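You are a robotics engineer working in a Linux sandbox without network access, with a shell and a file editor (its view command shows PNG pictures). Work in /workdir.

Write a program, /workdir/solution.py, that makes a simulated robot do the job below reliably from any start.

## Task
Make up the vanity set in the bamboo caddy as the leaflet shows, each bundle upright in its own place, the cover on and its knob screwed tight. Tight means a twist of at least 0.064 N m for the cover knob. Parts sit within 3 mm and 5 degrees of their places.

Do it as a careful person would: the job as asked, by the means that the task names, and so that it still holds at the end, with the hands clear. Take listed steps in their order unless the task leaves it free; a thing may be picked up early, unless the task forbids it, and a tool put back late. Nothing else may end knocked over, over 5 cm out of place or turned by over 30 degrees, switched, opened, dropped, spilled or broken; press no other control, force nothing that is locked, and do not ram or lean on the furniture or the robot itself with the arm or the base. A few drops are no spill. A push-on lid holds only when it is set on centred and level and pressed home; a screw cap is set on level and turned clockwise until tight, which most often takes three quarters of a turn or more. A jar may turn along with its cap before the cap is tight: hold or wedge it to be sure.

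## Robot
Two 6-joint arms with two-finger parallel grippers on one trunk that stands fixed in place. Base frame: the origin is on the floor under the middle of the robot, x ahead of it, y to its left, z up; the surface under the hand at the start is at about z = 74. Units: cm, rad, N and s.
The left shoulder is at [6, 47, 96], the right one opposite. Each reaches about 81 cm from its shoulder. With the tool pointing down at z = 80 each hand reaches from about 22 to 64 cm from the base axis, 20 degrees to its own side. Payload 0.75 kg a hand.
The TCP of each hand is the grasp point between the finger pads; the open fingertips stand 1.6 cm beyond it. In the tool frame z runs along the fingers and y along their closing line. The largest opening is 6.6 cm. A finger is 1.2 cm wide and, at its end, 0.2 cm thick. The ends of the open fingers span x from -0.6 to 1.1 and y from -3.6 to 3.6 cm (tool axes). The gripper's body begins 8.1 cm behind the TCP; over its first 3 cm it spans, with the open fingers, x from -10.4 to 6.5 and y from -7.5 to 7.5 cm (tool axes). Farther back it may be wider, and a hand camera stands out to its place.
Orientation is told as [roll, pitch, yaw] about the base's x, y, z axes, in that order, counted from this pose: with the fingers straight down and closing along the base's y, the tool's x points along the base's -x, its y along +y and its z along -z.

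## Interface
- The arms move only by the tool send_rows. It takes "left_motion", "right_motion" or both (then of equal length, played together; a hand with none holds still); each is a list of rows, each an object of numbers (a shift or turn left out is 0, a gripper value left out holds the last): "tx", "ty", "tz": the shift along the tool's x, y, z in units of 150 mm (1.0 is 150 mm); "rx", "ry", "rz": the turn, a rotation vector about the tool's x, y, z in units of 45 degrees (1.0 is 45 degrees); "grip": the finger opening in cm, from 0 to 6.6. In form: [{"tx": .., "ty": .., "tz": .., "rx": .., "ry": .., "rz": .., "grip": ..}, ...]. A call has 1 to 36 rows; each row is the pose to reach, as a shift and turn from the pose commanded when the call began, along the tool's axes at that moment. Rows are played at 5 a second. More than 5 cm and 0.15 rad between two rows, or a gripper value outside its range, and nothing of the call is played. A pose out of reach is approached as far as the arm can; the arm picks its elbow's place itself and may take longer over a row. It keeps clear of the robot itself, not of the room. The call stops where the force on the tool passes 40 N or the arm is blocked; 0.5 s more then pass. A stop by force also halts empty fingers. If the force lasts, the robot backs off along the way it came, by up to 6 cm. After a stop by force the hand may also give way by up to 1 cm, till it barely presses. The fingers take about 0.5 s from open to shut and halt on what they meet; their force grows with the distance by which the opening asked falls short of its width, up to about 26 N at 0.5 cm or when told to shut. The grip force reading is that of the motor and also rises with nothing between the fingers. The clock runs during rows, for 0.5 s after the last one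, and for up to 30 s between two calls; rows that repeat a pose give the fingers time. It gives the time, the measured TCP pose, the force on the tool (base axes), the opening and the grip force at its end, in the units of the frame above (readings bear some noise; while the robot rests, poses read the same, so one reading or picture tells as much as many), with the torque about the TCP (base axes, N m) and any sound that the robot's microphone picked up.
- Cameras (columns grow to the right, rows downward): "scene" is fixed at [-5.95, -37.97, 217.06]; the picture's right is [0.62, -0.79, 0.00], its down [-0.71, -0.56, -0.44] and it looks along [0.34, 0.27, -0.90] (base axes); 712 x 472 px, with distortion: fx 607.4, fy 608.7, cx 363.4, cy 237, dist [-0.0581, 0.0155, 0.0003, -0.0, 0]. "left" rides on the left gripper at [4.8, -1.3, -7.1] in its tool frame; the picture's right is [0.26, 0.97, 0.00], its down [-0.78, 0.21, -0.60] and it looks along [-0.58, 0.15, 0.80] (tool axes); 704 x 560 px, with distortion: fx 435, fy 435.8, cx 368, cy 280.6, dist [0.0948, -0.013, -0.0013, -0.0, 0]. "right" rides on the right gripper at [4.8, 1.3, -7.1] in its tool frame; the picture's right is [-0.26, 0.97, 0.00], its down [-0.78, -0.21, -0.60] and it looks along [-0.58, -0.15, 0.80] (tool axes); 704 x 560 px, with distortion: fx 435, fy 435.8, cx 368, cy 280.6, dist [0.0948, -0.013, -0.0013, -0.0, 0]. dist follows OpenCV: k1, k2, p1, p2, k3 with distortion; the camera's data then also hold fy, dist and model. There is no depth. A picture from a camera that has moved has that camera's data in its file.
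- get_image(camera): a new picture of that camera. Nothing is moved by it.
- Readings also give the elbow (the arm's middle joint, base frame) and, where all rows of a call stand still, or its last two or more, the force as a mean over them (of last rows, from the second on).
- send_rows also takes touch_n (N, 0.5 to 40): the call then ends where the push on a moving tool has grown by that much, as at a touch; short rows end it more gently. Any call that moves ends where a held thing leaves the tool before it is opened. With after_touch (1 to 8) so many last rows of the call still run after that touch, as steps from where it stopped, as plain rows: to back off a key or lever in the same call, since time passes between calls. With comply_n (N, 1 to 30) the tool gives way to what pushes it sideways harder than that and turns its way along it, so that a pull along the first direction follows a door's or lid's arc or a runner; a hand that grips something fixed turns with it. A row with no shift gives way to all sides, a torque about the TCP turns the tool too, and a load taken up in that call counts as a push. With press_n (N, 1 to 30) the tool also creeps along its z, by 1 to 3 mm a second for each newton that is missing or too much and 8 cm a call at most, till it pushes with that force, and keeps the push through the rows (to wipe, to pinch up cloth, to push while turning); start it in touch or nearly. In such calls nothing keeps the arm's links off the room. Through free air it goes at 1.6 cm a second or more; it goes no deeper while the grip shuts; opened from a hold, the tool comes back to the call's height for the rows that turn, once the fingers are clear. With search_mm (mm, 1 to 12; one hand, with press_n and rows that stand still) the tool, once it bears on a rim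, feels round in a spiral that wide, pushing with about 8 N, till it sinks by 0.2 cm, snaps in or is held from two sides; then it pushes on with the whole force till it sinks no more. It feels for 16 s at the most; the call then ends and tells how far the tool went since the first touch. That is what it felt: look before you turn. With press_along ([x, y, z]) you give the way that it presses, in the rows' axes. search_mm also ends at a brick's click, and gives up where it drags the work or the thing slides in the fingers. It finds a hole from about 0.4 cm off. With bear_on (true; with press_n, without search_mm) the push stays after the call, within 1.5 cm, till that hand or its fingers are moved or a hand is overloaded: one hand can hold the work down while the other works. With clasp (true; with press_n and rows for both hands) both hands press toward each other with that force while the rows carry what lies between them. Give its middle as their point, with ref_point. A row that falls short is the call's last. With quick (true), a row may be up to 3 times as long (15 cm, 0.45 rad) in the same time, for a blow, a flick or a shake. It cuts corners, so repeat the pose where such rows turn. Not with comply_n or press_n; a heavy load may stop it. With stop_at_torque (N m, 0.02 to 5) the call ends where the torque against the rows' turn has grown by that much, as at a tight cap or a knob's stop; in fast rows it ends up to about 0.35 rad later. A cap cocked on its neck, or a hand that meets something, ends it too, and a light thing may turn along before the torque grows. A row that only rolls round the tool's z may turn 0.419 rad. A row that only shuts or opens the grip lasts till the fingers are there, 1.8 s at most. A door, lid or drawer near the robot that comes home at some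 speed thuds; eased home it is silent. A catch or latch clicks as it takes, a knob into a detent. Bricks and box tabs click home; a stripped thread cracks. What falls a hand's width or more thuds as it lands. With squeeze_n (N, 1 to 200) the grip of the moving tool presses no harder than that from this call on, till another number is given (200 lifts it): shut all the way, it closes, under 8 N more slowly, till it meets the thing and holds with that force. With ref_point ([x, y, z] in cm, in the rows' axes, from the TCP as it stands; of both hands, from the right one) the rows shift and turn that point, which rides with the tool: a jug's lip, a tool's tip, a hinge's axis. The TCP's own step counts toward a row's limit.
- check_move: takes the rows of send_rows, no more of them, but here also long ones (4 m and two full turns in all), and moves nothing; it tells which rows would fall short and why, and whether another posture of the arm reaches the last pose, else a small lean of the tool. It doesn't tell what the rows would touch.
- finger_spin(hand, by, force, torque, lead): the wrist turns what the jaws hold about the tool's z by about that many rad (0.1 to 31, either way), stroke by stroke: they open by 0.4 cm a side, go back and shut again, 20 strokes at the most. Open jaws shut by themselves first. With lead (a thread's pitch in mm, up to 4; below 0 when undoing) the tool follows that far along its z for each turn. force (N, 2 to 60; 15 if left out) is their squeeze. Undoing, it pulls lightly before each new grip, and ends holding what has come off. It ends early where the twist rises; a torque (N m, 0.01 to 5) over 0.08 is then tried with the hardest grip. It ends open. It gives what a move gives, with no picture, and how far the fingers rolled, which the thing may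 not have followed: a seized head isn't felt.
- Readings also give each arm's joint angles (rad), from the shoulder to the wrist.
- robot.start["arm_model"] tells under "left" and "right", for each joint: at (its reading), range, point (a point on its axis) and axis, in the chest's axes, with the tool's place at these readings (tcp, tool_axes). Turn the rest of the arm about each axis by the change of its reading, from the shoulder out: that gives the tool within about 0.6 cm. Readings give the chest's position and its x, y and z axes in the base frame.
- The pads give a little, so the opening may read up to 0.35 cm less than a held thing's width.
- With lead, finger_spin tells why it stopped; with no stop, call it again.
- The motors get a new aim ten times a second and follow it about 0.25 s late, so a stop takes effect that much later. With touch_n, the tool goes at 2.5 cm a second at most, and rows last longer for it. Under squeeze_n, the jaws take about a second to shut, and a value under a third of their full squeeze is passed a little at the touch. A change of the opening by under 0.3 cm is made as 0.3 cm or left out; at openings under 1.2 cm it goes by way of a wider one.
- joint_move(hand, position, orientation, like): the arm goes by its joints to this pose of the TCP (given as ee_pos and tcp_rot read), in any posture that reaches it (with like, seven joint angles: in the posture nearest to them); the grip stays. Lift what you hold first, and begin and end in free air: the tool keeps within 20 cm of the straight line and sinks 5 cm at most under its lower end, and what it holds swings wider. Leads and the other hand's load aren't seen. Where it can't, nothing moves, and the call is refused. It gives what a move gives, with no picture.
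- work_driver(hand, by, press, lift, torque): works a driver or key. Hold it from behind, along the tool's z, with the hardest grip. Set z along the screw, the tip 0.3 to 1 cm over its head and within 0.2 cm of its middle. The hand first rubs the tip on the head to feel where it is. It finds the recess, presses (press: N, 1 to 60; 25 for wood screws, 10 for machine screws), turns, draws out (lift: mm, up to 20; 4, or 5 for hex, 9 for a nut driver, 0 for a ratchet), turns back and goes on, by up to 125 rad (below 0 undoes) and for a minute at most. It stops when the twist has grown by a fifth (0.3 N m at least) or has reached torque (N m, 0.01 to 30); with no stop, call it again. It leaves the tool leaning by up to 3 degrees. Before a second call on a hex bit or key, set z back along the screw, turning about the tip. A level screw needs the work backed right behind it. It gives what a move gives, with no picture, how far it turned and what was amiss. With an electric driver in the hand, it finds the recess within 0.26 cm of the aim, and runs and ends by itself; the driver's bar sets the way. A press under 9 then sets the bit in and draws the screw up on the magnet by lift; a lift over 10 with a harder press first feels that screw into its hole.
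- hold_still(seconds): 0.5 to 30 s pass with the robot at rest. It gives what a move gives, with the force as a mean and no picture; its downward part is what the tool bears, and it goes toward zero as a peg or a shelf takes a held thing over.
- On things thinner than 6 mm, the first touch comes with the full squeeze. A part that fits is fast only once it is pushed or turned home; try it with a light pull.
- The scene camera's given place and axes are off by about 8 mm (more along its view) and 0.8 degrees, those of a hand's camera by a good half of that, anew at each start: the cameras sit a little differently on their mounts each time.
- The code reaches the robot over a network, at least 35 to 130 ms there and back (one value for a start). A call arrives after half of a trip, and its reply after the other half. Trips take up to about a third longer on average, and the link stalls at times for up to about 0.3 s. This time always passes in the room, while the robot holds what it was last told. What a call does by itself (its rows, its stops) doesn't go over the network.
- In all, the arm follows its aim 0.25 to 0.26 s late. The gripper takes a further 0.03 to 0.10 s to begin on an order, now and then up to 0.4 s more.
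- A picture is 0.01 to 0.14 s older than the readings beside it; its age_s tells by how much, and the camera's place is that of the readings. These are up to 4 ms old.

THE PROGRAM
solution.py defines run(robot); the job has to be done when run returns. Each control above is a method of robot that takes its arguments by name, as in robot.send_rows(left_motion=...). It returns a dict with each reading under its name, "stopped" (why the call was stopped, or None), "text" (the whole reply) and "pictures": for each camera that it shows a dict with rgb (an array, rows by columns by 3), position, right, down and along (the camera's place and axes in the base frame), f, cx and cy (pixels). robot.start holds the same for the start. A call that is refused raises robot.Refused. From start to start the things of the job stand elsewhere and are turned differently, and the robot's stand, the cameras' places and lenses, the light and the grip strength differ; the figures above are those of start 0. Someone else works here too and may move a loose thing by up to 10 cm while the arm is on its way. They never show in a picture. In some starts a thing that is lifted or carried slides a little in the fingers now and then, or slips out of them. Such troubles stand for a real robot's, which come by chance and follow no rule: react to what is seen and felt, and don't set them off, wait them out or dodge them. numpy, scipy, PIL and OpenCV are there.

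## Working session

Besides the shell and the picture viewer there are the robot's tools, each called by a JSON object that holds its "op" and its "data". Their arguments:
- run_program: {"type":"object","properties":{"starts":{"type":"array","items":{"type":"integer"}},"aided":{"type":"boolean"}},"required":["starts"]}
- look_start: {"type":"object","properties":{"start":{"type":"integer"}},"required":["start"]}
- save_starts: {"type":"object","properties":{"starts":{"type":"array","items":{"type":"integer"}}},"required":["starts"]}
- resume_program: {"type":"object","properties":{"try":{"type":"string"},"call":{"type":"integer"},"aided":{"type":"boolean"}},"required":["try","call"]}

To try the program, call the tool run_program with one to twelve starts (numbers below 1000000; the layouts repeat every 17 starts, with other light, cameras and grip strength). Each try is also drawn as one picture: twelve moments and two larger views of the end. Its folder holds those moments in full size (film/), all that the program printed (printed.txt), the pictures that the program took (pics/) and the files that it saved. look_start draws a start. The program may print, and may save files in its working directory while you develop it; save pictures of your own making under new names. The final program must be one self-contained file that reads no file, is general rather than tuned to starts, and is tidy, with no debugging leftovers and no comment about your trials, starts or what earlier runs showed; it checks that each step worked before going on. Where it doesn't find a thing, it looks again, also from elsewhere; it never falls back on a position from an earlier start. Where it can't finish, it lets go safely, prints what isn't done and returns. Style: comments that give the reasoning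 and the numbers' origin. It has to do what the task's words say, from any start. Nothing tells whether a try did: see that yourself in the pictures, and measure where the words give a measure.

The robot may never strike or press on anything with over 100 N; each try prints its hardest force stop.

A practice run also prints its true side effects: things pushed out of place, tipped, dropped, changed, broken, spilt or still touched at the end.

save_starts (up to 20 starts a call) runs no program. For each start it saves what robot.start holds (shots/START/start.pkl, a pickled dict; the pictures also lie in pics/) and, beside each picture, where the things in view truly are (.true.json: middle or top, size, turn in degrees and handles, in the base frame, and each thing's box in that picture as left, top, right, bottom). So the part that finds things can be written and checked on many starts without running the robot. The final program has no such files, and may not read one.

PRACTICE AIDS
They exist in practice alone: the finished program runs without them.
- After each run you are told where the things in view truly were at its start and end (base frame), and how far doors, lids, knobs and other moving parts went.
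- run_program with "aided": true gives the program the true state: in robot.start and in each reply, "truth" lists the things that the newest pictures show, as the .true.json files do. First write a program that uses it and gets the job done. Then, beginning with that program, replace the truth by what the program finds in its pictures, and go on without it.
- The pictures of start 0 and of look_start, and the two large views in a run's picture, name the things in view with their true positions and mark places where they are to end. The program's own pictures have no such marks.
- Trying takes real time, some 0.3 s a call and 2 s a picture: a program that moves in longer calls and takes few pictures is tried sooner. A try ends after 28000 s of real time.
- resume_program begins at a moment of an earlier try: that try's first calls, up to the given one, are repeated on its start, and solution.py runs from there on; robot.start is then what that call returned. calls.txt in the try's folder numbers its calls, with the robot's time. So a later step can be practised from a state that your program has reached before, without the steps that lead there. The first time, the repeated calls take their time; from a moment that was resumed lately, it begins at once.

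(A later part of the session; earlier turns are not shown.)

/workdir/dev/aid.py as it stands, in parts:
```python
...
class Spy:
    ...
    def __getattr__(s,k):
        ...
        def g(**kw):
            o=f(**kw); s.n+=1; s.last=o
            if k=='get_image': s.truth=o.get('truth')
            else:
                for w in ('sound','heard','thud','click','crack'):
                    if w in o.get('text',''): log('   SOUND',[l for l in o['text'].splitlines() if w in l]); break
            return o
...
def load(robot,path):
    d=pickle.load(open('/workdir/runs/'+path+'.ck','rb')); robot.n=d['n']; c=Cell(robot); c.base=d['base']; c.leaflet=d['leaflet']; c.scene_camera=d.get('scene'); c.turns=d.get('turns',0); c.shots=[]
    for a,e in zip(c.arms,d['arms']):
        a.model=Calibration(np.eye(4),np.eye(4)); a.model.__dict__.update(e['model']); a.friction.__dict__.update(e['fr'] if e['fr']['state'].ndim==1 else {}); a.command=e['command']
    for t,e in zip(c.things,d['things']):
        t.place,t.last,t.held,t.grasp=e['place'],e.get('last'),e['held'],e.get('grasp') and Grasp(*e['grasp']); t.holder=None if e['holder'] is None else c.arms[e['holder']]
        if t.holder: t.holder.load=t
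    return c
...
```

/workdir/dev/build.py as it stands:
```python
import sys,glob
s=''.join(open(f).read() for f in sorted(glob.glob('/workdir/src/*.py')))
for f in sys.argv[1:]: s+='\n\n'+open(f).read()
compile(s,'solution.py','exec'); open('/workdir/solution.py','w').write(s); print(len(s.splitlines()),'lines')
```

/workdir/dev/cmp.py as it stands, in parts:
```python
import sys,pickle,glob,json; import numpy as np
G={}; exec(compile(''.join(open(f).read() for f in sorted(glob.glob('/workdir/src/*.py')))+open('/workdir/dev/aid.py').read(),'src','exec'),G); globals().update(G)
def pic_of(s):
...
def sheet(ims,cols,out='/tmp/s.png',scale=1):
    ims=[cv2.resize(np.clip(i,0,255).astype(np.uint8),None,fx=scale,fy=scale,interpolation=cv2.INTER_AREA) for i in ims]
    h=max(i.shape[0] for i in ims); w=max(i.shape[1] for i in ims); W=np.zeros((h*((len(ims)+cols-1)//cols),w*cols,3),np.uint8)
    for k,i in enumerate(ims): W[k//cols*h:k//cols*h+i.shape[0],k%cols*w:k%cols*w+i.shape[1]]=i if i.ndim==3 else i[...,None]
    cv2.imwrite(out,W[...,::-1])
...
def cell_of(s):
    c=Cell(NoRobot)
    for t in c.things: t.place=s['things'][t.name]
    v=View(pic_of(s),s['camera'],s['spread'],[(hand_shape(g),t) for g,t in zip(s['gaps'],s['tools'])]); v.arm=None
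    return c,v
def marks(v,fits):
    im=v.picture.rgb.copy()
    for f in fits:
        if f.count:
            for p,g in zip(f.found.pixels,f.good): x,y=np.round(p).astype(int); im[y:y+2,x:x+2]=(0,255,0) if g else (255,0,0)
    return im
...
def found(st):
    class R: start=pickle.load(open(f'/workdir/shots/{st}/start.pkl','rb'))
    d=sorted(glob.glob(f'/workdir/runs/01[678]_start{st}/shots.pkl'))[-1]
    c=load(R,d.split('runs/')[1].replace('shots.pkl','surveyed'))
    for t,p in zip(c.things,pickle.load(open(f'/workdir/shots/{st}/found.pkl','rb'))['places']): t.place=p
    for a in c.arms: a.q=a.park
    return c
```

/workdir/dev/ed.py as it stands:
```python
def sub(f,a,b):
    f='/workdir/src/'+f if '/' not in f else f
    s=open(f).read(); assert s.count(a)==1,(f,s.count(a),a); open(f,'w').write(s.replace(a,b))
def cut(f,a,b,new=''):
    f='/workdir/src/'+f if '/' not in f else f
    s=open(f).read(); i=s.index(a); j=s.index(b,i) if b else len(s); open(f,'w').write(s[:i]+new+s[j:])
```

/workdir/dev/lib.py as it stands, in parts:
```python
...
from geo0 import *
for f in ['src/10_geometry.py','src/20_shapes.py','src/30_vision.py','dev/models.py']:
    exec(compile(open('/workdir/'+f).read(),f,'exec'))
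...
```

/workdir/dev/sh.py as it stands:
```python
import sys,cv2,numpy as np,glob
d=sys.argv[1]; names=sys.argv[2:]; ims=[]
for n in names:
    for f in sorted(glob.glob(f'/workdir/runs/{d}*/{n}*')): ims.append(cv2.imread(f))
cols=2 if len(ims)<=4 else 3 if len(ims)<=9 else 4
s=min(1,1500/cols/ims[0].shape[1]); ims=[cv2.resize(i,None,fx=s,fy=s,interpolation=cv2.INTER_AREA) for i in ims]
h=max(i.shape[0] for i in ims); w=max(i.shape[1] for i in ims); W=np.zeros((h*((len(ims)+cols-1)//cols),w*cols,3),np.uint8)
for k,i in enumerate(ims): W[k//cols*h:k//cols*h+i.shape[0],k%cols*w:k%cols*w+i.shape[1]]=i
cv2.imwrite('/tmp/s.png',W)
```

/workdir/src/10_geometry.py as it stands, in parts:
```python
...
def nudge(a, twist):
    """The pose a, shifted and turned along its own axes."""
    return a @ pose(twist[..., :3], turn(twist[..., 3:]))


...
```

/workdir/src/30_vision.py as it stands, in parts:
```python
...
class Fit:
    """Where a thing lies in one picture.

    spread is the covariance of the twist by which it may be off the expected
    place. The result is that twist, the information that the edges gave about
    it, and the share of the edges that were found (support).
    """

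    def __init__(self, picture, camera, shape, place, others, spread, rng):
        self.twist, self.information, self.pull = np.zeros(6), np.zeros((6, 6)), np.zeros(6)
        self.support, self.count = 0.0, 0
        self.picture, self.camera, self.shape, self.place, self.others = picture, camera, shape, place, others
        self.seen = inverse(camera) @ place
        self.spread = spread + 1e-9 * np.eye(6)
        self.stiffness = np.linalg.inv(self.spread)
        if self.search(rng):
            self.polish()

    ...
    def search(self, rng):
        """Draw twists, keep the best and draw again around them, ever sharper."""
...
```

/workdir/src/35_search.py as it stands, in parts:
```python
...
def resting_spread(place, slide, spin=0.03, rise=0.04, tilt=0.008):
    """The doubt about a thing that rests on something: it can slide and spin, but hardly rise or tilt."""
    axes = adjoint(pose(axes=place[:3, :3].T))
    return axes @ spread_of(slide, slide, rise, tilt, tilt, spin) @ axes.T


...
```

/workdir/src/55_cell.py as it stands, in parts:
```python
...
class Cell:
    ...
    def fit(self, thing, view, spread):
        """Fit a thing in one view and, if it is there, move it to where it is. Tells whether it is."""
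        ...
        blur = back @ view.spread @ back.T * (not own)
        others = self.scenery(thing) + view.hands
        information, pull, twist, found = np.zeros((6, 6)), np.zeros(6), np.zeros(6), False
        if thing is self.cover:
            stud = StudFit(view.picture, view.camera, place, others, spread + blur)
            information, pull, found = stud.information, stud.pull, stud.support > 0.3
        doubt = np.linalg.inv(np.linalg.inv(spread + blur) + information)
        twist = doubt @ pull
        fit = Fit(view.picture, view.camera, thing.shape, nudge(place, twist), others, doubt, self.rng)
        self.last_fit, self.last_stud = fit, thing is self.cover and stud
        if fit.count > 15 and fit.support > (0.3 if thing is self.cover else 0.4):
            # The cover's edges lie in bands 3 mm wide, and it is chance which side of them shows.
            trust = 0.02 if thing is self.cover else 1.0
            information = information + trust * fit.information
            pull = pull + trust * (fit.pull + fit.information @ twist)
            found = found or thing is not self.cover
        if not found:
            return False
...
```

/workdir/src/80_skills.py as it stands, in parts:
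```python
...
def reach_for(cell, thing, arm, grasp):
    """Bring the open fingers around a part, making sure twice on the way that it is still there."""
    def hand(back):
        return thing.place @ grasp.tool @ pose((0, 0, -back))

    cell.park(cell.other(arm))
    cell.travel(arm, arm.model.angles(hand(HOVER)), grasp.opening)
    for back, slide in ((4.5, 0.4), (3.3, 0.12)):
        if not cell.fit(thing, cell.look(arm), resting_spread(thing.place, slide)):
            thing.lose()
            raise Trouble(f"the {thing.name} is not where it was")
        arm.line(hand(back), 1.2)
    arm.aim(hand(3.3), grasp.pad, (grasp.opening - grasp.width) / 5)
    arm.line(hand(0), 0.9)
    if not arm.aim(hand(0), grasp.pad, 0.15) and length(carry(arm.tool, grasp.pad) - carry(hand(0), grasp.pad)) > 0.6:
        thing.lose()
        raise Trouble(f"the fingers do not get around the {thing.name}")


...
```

{"op": "run_program", "data": {"starts": [3,9], "aided": true}}

```text
start 3: the program crashed; ended at 3 s after 1 calls; force stops 0; side effects: none; picture: runs/019_start3/film.png
truly, at the start (base frame, cm): divider middle [49.2, -13.7, 78.5], turned -87.0 degrees; divider middle [49.6, -19.7, 78.5], turned -87.0 degrees; pink swab bundle middle [30.6, 12.2, 78.6], turned 175.0 degrees; blue banded pad stack middle [57.4, 17.7, 78.3], turned 51.0 degrees; black swab bundle middle [46.4, 17.7, 78.6], turned -122.0 degrees; clear cover middle [53.9, 1.6, 78.3], turned -87.0 degrees; cover knob middle [31.9, -15.0, 76.2], turned 95.0 degrees; bamboo caddy middle [43.4, 1.0, 76.9], turned -87.0 degrees; vanity set kitting board middle [44.4, 1.0, 75.2], turned -87.0 degrees
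truly, at the end (base frame, cm): divider middle [49.2, -13.7, 78.5], turned -87.0 degrees; divider middle [49.6, -19.7, 78.5], turned -87.0 degrees; pink swab bundle middle [30.6, 12.2, 78.6], turned 175.0 degrees; blue banded pad stack middle [57.4, 17.7, 78.3], turned 51.0 degrees; black swab bundle middle [46.4, 17.7, 78.6], turned -122.0 degrees; clear cover middle [53.9, 1.6, 78.3], turned -87.0 degrees; cover knob middle [31.9, -15.0, 76.2], turned 95.0 degrees; bamboo caddy middle [43.4, 1.0, 76.9], turned -87.0 degrees; vanity set kitting board middle [44.4, 1.0, 75.2], turned -87.0 degrees
Traceback (most recent call last):
  File "solution.py", line 2152, in run
    run0(spy); print(f'calls {spy.n} robot {spy.last["time"]:.0f}s real {time.time()-t0:.0f}s')
    ~~~~^^^^^
  File "solution.py", line 2040, in run
    survey(cell)
    ~~~~~~^^^^^^
  File "solution.py", line 2150, in survey
    r=s0(c); T=robot.start.get('truth')
  File "solution.py", line 1467, in survey
    arm.follow(np.linspace(arm.q, arm.park, 40))
    ~~~~~~~~~~^^^^^^^^^^^^^^^^^^^^^^^^^^^^^^^^^^
  File "solution.py", line 1003, in follow
    self.send(commands + [command] * (1 + (way[-1] > 3)), grip, **options)
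    ~~~~~~~~~^^^^^^^^^^^^^^^^^^^^^^^^^^^^^^^^^^^^^^^^^^^^^^^^^^^^^^^^^^^^^
  File "solution.py", line 2118, in send
    r=a.reply; log(f"     #{a.robot.n} {a.side[0]} n{len(commands)} q2 {a.q[2]:.2f} lag{((a.q-a.command)*1000).round().astype(int)} F{np.array(r[a.side+'_force']).round()} M{r[a.side+'_wrist_torque'][2]} gap {a.gap:.2f}",'' if not a.model else show(a.load.now()) if a.load else carry(a.tool,PAD),r['stopped'] or '')
               ~~~^^^^^^^^^^^^^^^^^^^^^^^^^^^^^^^^^^^^^^^^^^^^^^^^^^^^^^^^^^^^^^^^^^^^^^^^^^^^^^^^^^^^^^^^^^^^^^^^^^^^^^^^^^^^^^^^^^^^^^^^^^^^^^^^^^^^^^^^^^^^^^^^^^^^^^^^^^^^^^^^^^^^^^^^^^^^^^^^^^^^^^^^^^^^^^^^^^^^^^^^^^^^^^^^^^^^^^^^^^^^^^^^^^^^^^^^^^^^^^^^^^^^^^^^^^^^^^^^^^^^^^^^^^^^^^^^^^^^^^^^^^^^^^^^^^^^^^^^^
  File "solution.py", line 2104, in log
    print(*a,file=LOG[0],flush=True)
    ~~~~~^^^^^^^^^^^^^^^^^^^^^^^^^^^
TypeError: traced.<locals>.say() got an unexpected keyword argument 'file'

start 9: the program crashed; ended at 4 s after 1 calls; force stops 0; side effects: none; picture: runs/019_start9/film.png
truly, at the start (base frame, cm): divider middle [55.9, -20.7, 78.5], turned -91.0 degrees; divider middle [55.8, -26.7, 78.5], turned -91.0 degrees; pink swab bundle middle [42.0, 1.2, 78.6], turned -118.0 degrees; blue banded pad stack middle [62.8, 12.1, 78.3], turned -87.0 degrees; black swab bundle middle [54.2, 20.5, 78.6], turned -91.0 degrees; clear cover middle [61.0, -9.5, 78.3], turned 99.0 degrees; cover knob middle [45.5, -17.3, 76.2], turned 13.0 degrees; bamboo caddy middle [51.2, -5.6, 76.9], turned -91.0 degrees; vanity set kitting board middle [52.2, -5.7, 75.2], turned -91.0 degrees
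truly, at the end (base frame, cm): divider middle [55.9, -20.7, 78.5], turned -91.0 degrees; divider middle [55.8, -26.7, 78.5], turned -91.0 degrees; pink swab bundle middle [42.0, 1.2, 78.6], turned -118.0 degrees; blue banded pad stack middle [62.8, 12.1, 78.3], turned -87.0 degrees; black swab bundle middle [54.2, 20.5, 78.6], turned -91.0 degrees; clear cover middle [61.0, -9.5, 78.3], turned 99.0 degrees; cover knob middle [45.5, -17.3, 76.2], turned 13.0 degrees; bamboo caddy middle [51.2, -5.6, 76.9], turned -91.0 degrees; vanity set kitting board middle [52.2, -5.7, 75.2], turned -91.0 degrees
Traceback (most recent call last):
  File "solution.py", line 2152, in run
    run0(spy); print(f'calls {spy.n} robot {spy.last["time"]:.0f}s real {time.time()-t0:.0f}s')
    ~~~~^^^^^
  File "solution.py", line 2040, in run
    survey(cell)
    ~~~~~~^^^^^^
  File "solution.py", line 2150, in survey
    r=s0(c); T=robot.start.get('truth')
  File "solution.py", line 1467, in survey
    arm.follow(np.linspace(arm.q, arm.park, 40))
    ~~~~~~~~~~^^^^^^^^^^^^^^^^^^^^^^^^^^^^^^^^^^
  File "solution.py", line 1003, in follow
    self.send(commands + [command] * (1 + (way[-1] > 3)), grip, **options)
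    ~~~~~~~~~^^^^^^^^^^^^^^^^^^^^^^^^^^^^^^^^^^^^^^^^^^^^^^^^^^^^^^^^^^^^^
  File "solution.py", line 2118, in send
    r=a.reply; log(f"     #{a.robot.n} {a.side[0]} n{len(commands)} q2 {a.q[2]:.2f} lag{((a.q-a.command)*1000).round().astype(int)} F{np.array(r[a.side+'_force']).round()} M{r[a.side+'_wrist_torque'][2]} gap {a.gap:.2f}",'' if not a.model else show(a.load.now()) if a.load else carry(a.tool,PAD),r['stopped'] or '')
               ~~~^^^^^^^^^^^^^^^^^^^^^^^^^^^^^^^^^^^^^^^^^^^^^^^^^^^^^^^^^^^^^^^^^^^^^^^^^^^^^^^^^^^^^^^^^^^^^^^^^^^^^^^^^^^^^^^^^^^^^^^^^^^^^^^^^^^^^^^^^^^^^^^^^^^^^^^^^^^^^^^^^^^^^^^^^^^^^^^^^^^^^^^^^^^^^^^^^^^^^^^^^^^^^^^^^^^^^^^^^^^^^^^^^^^^^^^^^^^^^^^^^^^^^^^^^^^^^^^^^^^^^^^^^^^^^^^^^^^^^^^^^^^^^^^^^^^^^^^^^
  File "solution.py", line 2104, in log
    print(*a,file=LOG[0],flush=True)
    ~~~~~^^^^^^^^^^^^^^^^^^^^^^^^^^^
TypeError: traced.<locals>.say() got an unexpected keyword argument 'file'
```

```bash
cd /workdir; sed -i "s/    print(\*a,file=LOG\[0\],flush=True)/    LOG[0].write(' '.join(map(str,a))+'\\\\n'); LOG[0].flush()/" dev/aid.py; tail -2 dev/aid.py; python3 dev/build.py dev/aid.py dev/trace.py; wc -l src/*.py | tail -1; python3 -m pyflakes solution.py 2>/dev/null | head
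```

```text
    if LOG[0] is None: LOG[0]=open('log.txt','w')
    LOG[0].write(' '.join(map(str,a))+'\n'); LOG[0].flush()
2152 lines
  2053 total
```

{"op": "run_program", "data": {"starts": [3,9], "aided": true}}

```text
start 3: the program crashed; ended at 128 s after 47 calls; force stops 0; side effects: vanity divider1 is still touched; picture: runs/020_start3/film.png
truly, at the start (base frame, cm): divider middle [49.2, -13.7, 78.5], turned -87.0 degrees; divider middle [49.6, -19.7, 78.5], turned -87.0 degrees; pink swab bundle middle [30.6, 12.2, 78.6], turned 175.0 degrees; blue banded pad stack middle [57.4, 17.7, 78.3], turned 51.0 degrees; black swab bundle middle [46.4, 17.7, 78.6], turned -122.0 degrees; clear cover middle [53.9, 1.6, 78.3], turned -87.0 degrees; cover knob middle [31.9, -15.0, 76.2], turned 95.0 degrees; bamboo caddy middle [43.4, 1.0, 76.9], turned -87.0 degrees; vanity set kitting board middle [44.4, 1.0, 75.2], turned -87.0 degrees
truly, at the end (base frame, cm): divider middle [49.2, -13.7, 78.5], turned -87.0 degrees; divider middle [49.9, -19.5, 81.6], turned -85.0 degrees; pink swab bundle middle [30.6, 12.2, 78.6], turned 175.0 degrees; blue banded pad stack middle [57.4, 17.7, 78.3], turned 51.0 degrees; black swab bundle middle [46.4, 17.7, 78.6], turned -122.0 degrees; clear cover middle [53.9, 1.6, 78.3], turned -87.0 degrees; cover knob middle [31.9, -15.0, 76.2], turned 95.0 degrees; bamboo caddy middle [43.4, 1.0, 76.9], turned -87.0 degrees; vanity set kitting board middle [44.4, 1.0, 75.2], turned -87.0 degrees; vanity set leaflet middle [76.2, 1.3, 87.3], turned -75.0 degrees
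Traceback (most recent call last):
  File "solution.py", line 2152, in run
    run0(spy); print(f'calls {spy.n} robot {spy.last["time"]:.0f}s real {time.time()-t0:.0f}s')
    ~~~~^^^^^
  File "solution.py", line 2046, in run
    advance(cell, due[0])
    ~~~~~~~^^^^^^^^^^^^^^
  File "solution.py", line 2125, in g
    log('==',name,t.name if t else '',f'#{c.robot.n} t{c.robot.last["time"]:.0f}'); r=f(c,*a,**kw)
                                                                                      ~^^^^^^^^^^^
  File "solution.py", line 2004, in advance
    move = plan(cell, thing, away=away)
  File "solution.py", line 2125, in g
    log('==',name,t.name if t else '',f'#{c.robot.n} t{c.robot.last["time"]:.0f}'); r=f(c,*a,**kw)
                                                       ~~~~~~~~~~~~^^^^^^^^
KeyError: 'time'

start 9: the program crashed; ended at 122 s after 36 calls; force stops 0; side effects: none; picture: runs/020_start9/film.png
truly, at the start (base frame, cm): divider middle [55.9, -20.7, 78.5], turned -91.0 degrees; divider middle [55.8, -26.7, 78.5], turned -91.0 degrees; pink swab bundle middle [42.0, 1.2, 78.6], turned -118.0 degrees; blue banded pad stack middle [62.8, 12.1, 78.3], turned -87.0 degrees; black swab bundle middle [54.2, 20.5, 78.6], turned -91.0 degrees; clear cover middle [61.0, -9.5, 78.3], turned 99.0 degrees; cover knob middle [45.5, -17.3, 76.2], turned 13.0 degrees; bamboo caddy middle [51.2, -5.6, 76.9], turned -91.0 degrees; vanity set kitting board middle [52.2, -5.7, 75.2], turned -91.0 degrees
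truly, at the end (base frame, cm): divider middle [55.9, -20.7, 78.5], turned -91.0 degrees; divider middle [55.8, -26.7, 78.5], turned -91.0 degrees; pink swab bundle middle [42.0, 1.2, 78.6], turned -118.0 degrees; blue banded pad stack middle [62.8, 12.1, 78.3], turned -87.0 degrees; black swab bundle middle [54.2, 20.5, 78.6], turned -91.0 degrees; clear cover middle [61.0, -9.5, 78.3], turned 99.0 degrees; cover knob middle [45.5, -17.3, 76.2], turned 13.0 degrees; bamboo caddy middle [51.2, -5.6, 76.9], turned -91.0 degrees; vanity set kitting board middle [52.2, -5.7, 75.2], turned -91.0 degrees; vanity set leaflet middle [87.7, -7.1, 87.3], turned -99.0 degrees
the left divider is not where it was
Traceback (most recent call last):
  File "solution.py", line 2046, in run
    advance(cell, due[0])
    ~~~~~~~^^^^^^^^^^^^^^
  File "solution.py", line 2125, in g
    log('==',name,t.name if t else '',f'#{c.robot.n} t{c.robot.last["time"]:.0f}'); r=f(c,*a,**kw)
                                                                                      ~^^^^^^^^^^^
  File "solution.py", line 2002, in advance
    take(cell, thing, move)
    ~~~~^^^^^^^^^^^^^^^^^^^
  File "solution.py", line 2125, in g
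    log('==',name,t.name if t else '',f'#{c.robot.n} t{c.robot.last["time"]:.0f}'); r=f(c,*a,**kw)
                                                                                      ~^^^^^^^^^^^
  File "solution.py", line 1744, in take
    reach_for(cell, thing, arm, grasp)
    ~~~~~~~~~^^^^^^^^^^^^^^^^^^^^^^^^^
  File "solution.py", line 1732, in reach_for
    raise Trouble(f"the {thing.name} is not where it was")
<run_path>.Trouble: the left divider is not where it was

During handling of the above exception, another exception occurred:

Traceback (most recent call last):
  File "solution.py", line 2152, in run
    run0(spy); print(f'calls {spy.n} robot {spy.last["time"]:.0f}s real {time.time()-t0:.0f}s')
    ~~~~^^^^^
  File "solution.py", line 2049, in run
    recover(cell)
    ~~~~~~~^^^^^^
  File "solution.py", line 2125, in g
    log('==',name,t.name if t else '',f'#{c.robot.n} t{c.robot.last["time"]:.0f}'); r=f(c,*a,**kw)
                                                       ~~~~~~~~~~~~^^^^^^^^
KeyError: 'time'
```

```bash
cd /workdir; sed -i "s/o=f(\*\*kw); s.n+=1; s.last=o/o=f(**kw); s.n+=1; s.last=o if 'time' in o else s.last/" dev/aid.py; grep -v '^     #' runs/020_start9/log.txt | cut -c1-200; grep -v '^     #' runs/020_start3/log.txt | tail -5| cut -c1-200; python3 dev/sh.py 020_start9 v001.jpg
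```

```text
== locate left divider #34 t87
  -> 0.47 [15.    5.03  3.6 ] tilt(0.0,0.0) yaw -0.1
== locate right divider #34 t87
  -> 0.44 [21.08  5.02  3.6 ] tilt(0.0,0.0) yaw -0.6
== locate pink swabs #34 t87
  -> 0.40 [-6.6  -9.29  3.75] tilt(0.0,-0.0) yaw -82.4
== locate pad stack #34 t87
  -> 0.57 [-18.01  11.16   3.45] tilt(-0.0,-0.0) yaw 84.9
== locate black swabs #34 t87
  -> 0.36 [-26.23   2.46   3.75] tilt(0.0,-0.0) yaw 25.2
== locate knob #34 t87
  -> 0.52 [11.81 -5.49  1.3 ] tilt(-0.0,-0.0) yaw -14.9
== locate cover #34 t87
  -> 0.60 [3.71 9.8  2.9 ] tilt(-0.0,-0.0) yaw 10.1
== advance left divider #34 t87
== plan left divider #34 t87
  -> right 1.2 w4.3 20u 20u goal
== take left divider #34 t87
v001 #36 left divider MISS B449/0.90 T60/0.38  tw[0. 0. 0. 0. 0. 0.] [15.    5.03  3.6 ] tilt(0.0,0.0) yaw -0.1 | true [15.02  4.96  3.6 ] tilt 0 yaw 0
!! the left divider is not where it was
  -> right 1.1 w4.3 20u 20u goal
== take left divider #34 t78
v001 #36 left divider ok B292/0.89 T51/0.76  tw[ 0.29  0.66  0.   -0.04  0.09 -0.94] [21.29  5.65  3.6 ] tilt(0.1,0.0) yaw 0.1 | true [21.    5.11  3.6 ] tilt 0 yaw 0
v002 #38 left divider ok B325/0.78 T98/0.52  tw[ 0.16  0.02 -0.    0.04 -0.56  0.25] [21.45  5.67  3.6 ] tilt(-0.5,0.0) yaw 0.3 | true [21.    5.11  3.6 ] tilt 0 yaw 0
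v003 #47 left divider ok B326/0.85 T113/0.73  tw[-0.36  0.04 -0.03  0.83  1.46  1.83] [20.74  5.5   6.6 ] tilt(1.3,-0.7) yaw 2.6 | true [20.81  5.42  6.7 ] tilt 4 yaw 2
```

View /tmp/s.png

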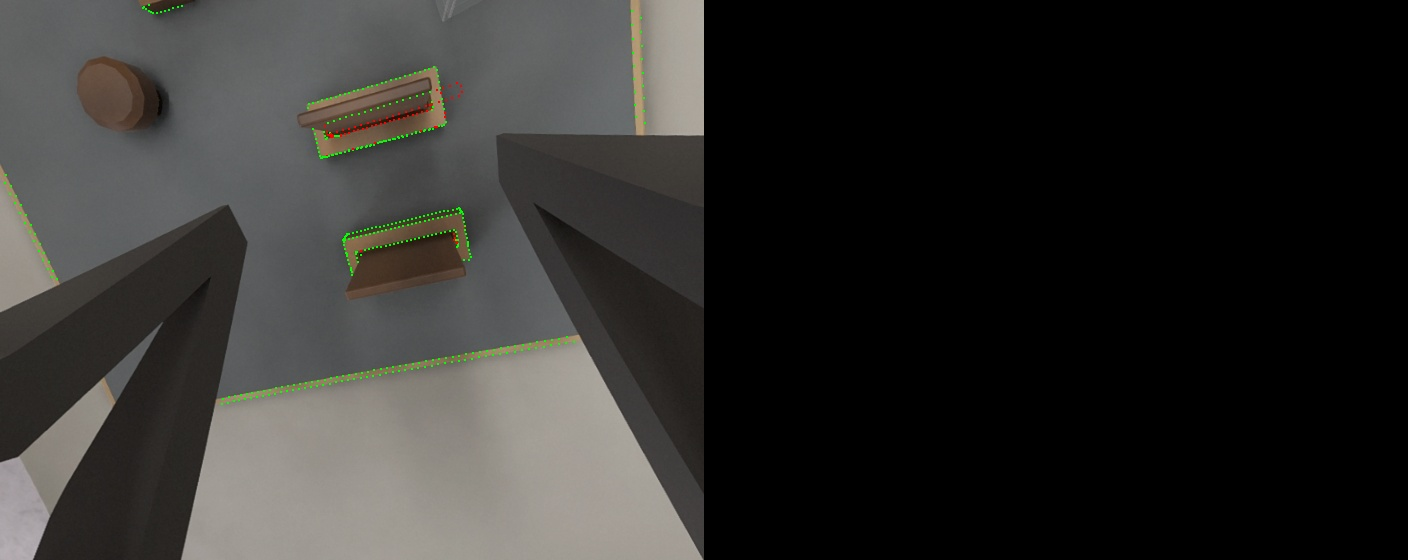

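```bash
cd /workdir; cat >> dev/cmp.py <<'E'
def replay(run,nm):
    s=pickle.load(open(glob.glob(f'/workdir/runs/{run}*/{nm}.pk')[0],'rb')); c,v=cell_of(s); c.leaflet=s['leaflet']; return c,v,s
E
cat > /tmp/e.py <<'E'
import sys; sys.path.insert(0,'/workdir/dev')
from cmp import *
ims=[]
for run,nm in (('020_start9','v001'),('020_start3','v001')):
    c,v,s=replay(run,nm); t=c.dividers[0]; P=t.place
    for sl in (.05,.1,.2,.4):
        t.place=P; ok=c.fit(t,v,resting_spread(P,sl)); f=c.last_fit; print(run,sl,ok,f.count,round(f.support,2),f.twist*[1,1,1,57,57,57],f.clearness.mean())
        if sl==.05:
            x,y=f.found.pixels.mean(0).astype(int); ims.append(cv2.resize(marks(v,[f])[max(y-70,0):y+70,x-120:x+120],None,fx=3,fy=3,interpolation=0))
sheet(ims,2)
E
python3 /tmp/e.py
```

```text
020_start9 0.05 True 100 0.67 [ 0.01 -0.03 -0.01 -0.02 -0.3   0.29] 0.4836787573407041
020_start9 0.1 True 100 0.67 [ 0.01 -0.04 -0.01 -0.09 -0.29  0.28] 0.4769439377805486
020_start9 0.2 True 100 0.67 [ 0.01 -0.04 -0.01 -0.11 -0.27  0.27] 0.4750977918891913
020_start9 0.4 True 64 0.47 [ 0.4   0.68 -0.   -0.05  0.05  0.37] 0.5511667784851999
020_start3 0.05 True 95 0.68 [-0.02  0.01 -0.   -0.13 -0.44 -0.67] 0.4209993237150419
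020_start3 0.1 True 95 0.68 [-0.02  0.01 -0.   -0.11 -0.4  -0.66] 0.4203103373088145
020_start3 0.2 False 55 0.38 [ 0.19  0.64 -0.01 -0.19  0.07  1.8 ] 0.3598109598032595
020_start3 0.4 True 53 0.79 [ 0.28  0.62  0.   -0.04  0.2  -0.96] 0.5769963644534231
```

View /tmp/s.png

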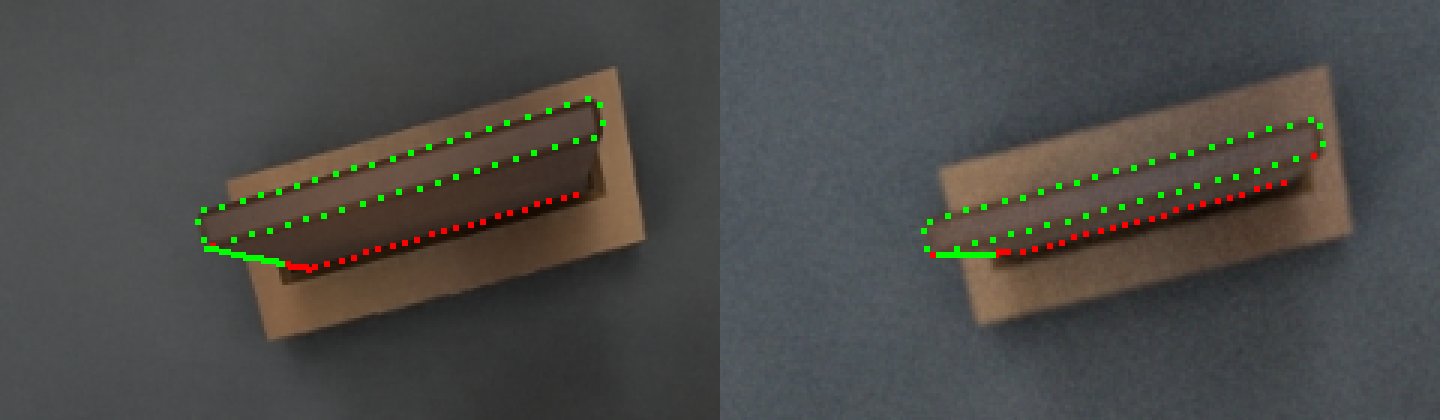

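```bash
cd /workdir; PYTHONPATH=dev python3 - <<'E'
from ed import *
sub('30_vision.py','''    it, and the share of the edges that were found (support).
''','''    it, and the share of the edges that were found (support). Without rng there
    is no search, and the thing is only sought within a few pixels.
''')
sub('30_vision.py','        if self.search(rng):','        if rng is None or self.search(rng):')
sub('55_cell.py','''        fit = Fit(view.picture, view.camera, thing.shape, nudge(place, twist), others, doubt, self.rng)
''','''        # A search can be lured to a neighbour's stronger edges, so it has to explain more than staying does.
        stay, roam = (Fit(view.picture, view.camera, thing.shape, nudge(place, twist), others, doubt, rng)
                      for rng in (None, self.rng))
        fit = roam if roam.support * roam.count > 1.05 * stay.support * stay.count else stay
''')
sub('80_skills.py','((4.5, 0.4), (3.3, 0.12))','((4.5, 0.25), (3.3, 0.12))')
E
python3 /tmp/e.py | cut -c1-90; python3 dev/build.py dev/aid.py dev/trace.py
```

```text
020_start9 0.05 True 100 0.67 [ 0.01 -0.03 -0.01 -0.02 -0.3   0.3 ] 0.4767577114292084
020_start9 0.1 True 100 0.67 [ 0.01 -0.04 -0.01 -0.09 -0.28  0.28] 0.4765578764441075
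020_start9 0.2 True 100 0.67 [ 0.01 -0.04 -0.01 -0.11 -0.27  0.27] 0.4837215263094638
020_start9 0.4 True 100 0.67 [ 0.01 -0.04 -0.01 -0.12 -0.27  0.27] 0.48160046240473564
020_start3 0.05 True 95 0.67 [-0.02  0.01 -0.   -0.14 -0.45 -0.69] 0.41871078035228715
020_start3 0.1 True 95 0.67 [-0.02  0.01  0.   -0.11 -0.41 -0.66] 0.4201860842667042
020_start3 0.2 True 95 0.67 [-0.02  0.01 -0.   -0.1  -0.39 -0.67] 0.41998302343530364
020_start3 0.4 True 95 0.68 [-0.02  0.01  0.   -0.09 -0.39 -0.65] 0.42087471078912064
2156 lines
```

{"op": "run_program", "data": {"starts": [3,9], "aided": true}}

```text
start 3: the program ran to its end; ended at 681 s after 299 calls; force stops 0; side effects: none; picture: runs/021_start3/film.png
truly, at the start (base frame, cm): divider middle [49.2, -13.7, 78.5], turned -87.0 degrees; divider middle [49.6, -19.7, 78.5], turned -87.0 degrees; pink swab bundle middle [30.6, 12.2, 78.6], turned 175.0 degrees; blue banded pad stack middle [57.4, 17.7, 78.3], turned 51.0 degrees; black swab bundle middle [46.4, 17.7, 78.6], turned -122.0 degrees; clear cover middle [53.9, 1.6, 78.3], turned -87.0 degrees; cover knob middle [31.9, -15.0, 76.2], turned 95.0 degrees; bamboo caddy middle [43.4, 1.0, 76.9], turned -87.0 degrees; vanity set kitting board middle [44.4, 1.0, 75.2], turned -87.0 degrees
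truly, at the end (base frame, cm): divider middle [47.7, -11.5, 76.2], turned 93.0 degrees; divider middle [49.6, -19.7, 78.5], turned -87.0 degrees; pink swab bundle middle [30.6, 12.2, 78.6], turned 175.0 degrees; blue banded pad stack middle [57.4, 17.7, 78.3], turned 51.0 degrees; black swab bundle middle [46.4, 17.7, 78.6], turned -122.0 degrees; clear cover middle [53.9, 1.6, 78.3], turned -87.0 degrees; cover knob middle [31.9, -15.0, 76.2], turned 95.0 degrees
the left divider does not go down
the left divider does not go down
the left divider does not go down
the left divider does not go down
the left divider does not go down
the left divider is not seen in the hand
no arm can bring the left divider to its place
no arm can bring the left divider to its place
no arm can bring the left divider to its place
no arm can bring the left divider to its place
no arm can bring the left divider to its place
no arm can bring the left divider to its place
no arm can bring the left divider to its place
no arm can bring the left divider to its place
no arm can bring the left divider to its place
no arm can bring the left divider to its place
no arm can bring the left divider to its place
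no arm can bring the left divider to its place
no arm can bring the left divider to its place
no arm can bring the left divider to its place
no arm can bring the left divider to its place
no arm can bring the left divider to its place
no arm can bring the left divider to its place
no arm can bring the left divider to its place
no arm can bring the left divider to its place
Not done: left divider, right divider, pink swabs, pad stack, black swabs, cover, knob
calls 299 robot 680s real 1019s

start 9: the program ran to its end; ended at 2775 s after 1204 calls; force stops 0; side effects: none; picture: runs/021_start9/film.png
truly, at the start (base frame, cm): divider middle [55.9, -20.7, 78.5], turned -91.0 degrees; divider middle [55.8, -26.7, 78.5], turned -91.0 degrees; pink swab bundle middle [42.0, 1.2, 78.6], turned -118.0 degrees; blue banded pad stack middle [62.8, 12.1, 78.3], turned -87.0 degrees; black swab bundle middle [54.2, 20.5, 78.6], turned -91.0 degrees; clear cover middle [61.0, -9.5, 78.3], turned 99.0 degrees; cover knob middle [45.5, -17.3, 76.2], turned 13.0 degrees; bamboo caddy middle [51.2, -5.6, 76.9], turned -91.0 degrees; vanity set kitting board middle [52.2, -5.7, 75.2], turned -91.0 degrees
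truly, at the end (base frame, cm): divider middle [55.9, -20.7, 78.5], turned -91.0 degrees; divider middle [51.7, -0.8, 79.1], turned -137.0 degrees; pink swab bundle middle [42.0, 1.2, 78.6], turned -118.0 degrees; blue banded pad stack middle [62.8, 12.1, 78.3], turned -87.0 degrees; black swab bundle middle [54.2, 20.5, 78.6], turned -91.0 degrees; clear cover middle [61.0, -9.5, 78.3], turned 99.0 degrees; cover knob middle [45.5, -17.3, 76.2], turned 13.0 degrees
the left divider does not go down
the left divider does not go down
the left divider does not go down
the left divider does not go down
the left divider does not go down
no arm can bring the left divider to its place
no arm can bring the left divider to its place
no arm can bring the left divider to its place
the left divider does not go down
the left divider does not go down
the left divider does not go down
the left divider does not go down
the left divider does not go down
the left divider does not go down
the left divider does not go down
the left divider does not go down
the left divider does not go down
the left divider does not go down
the left divider does not go down
the left divider does not go down
the left divider is not found
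the left divider is not found
the left divider is not found
the left divider is not found
the left divider is not found
no arm can bring the left divider to its place
the left divider is not found
the left divider is not found
no arm can bring the left divider to its place
the left divider is not found
the left divider is not found
the left divider is not found
the left divider is not found
no arm can bring the left divider to its place
the left divider is not found
the left divider is not found
the left divider is not found
the left divider is not found
the left divider is not found
the left divider is not found
the left divider is not where it was
the left divider is not found
no arm can bring the left divider to its place
Not done: left divider, right divider, pink swabs, pad stack, black swabs, cover, knob
calls 1204 robot 2775s real 3736s
```

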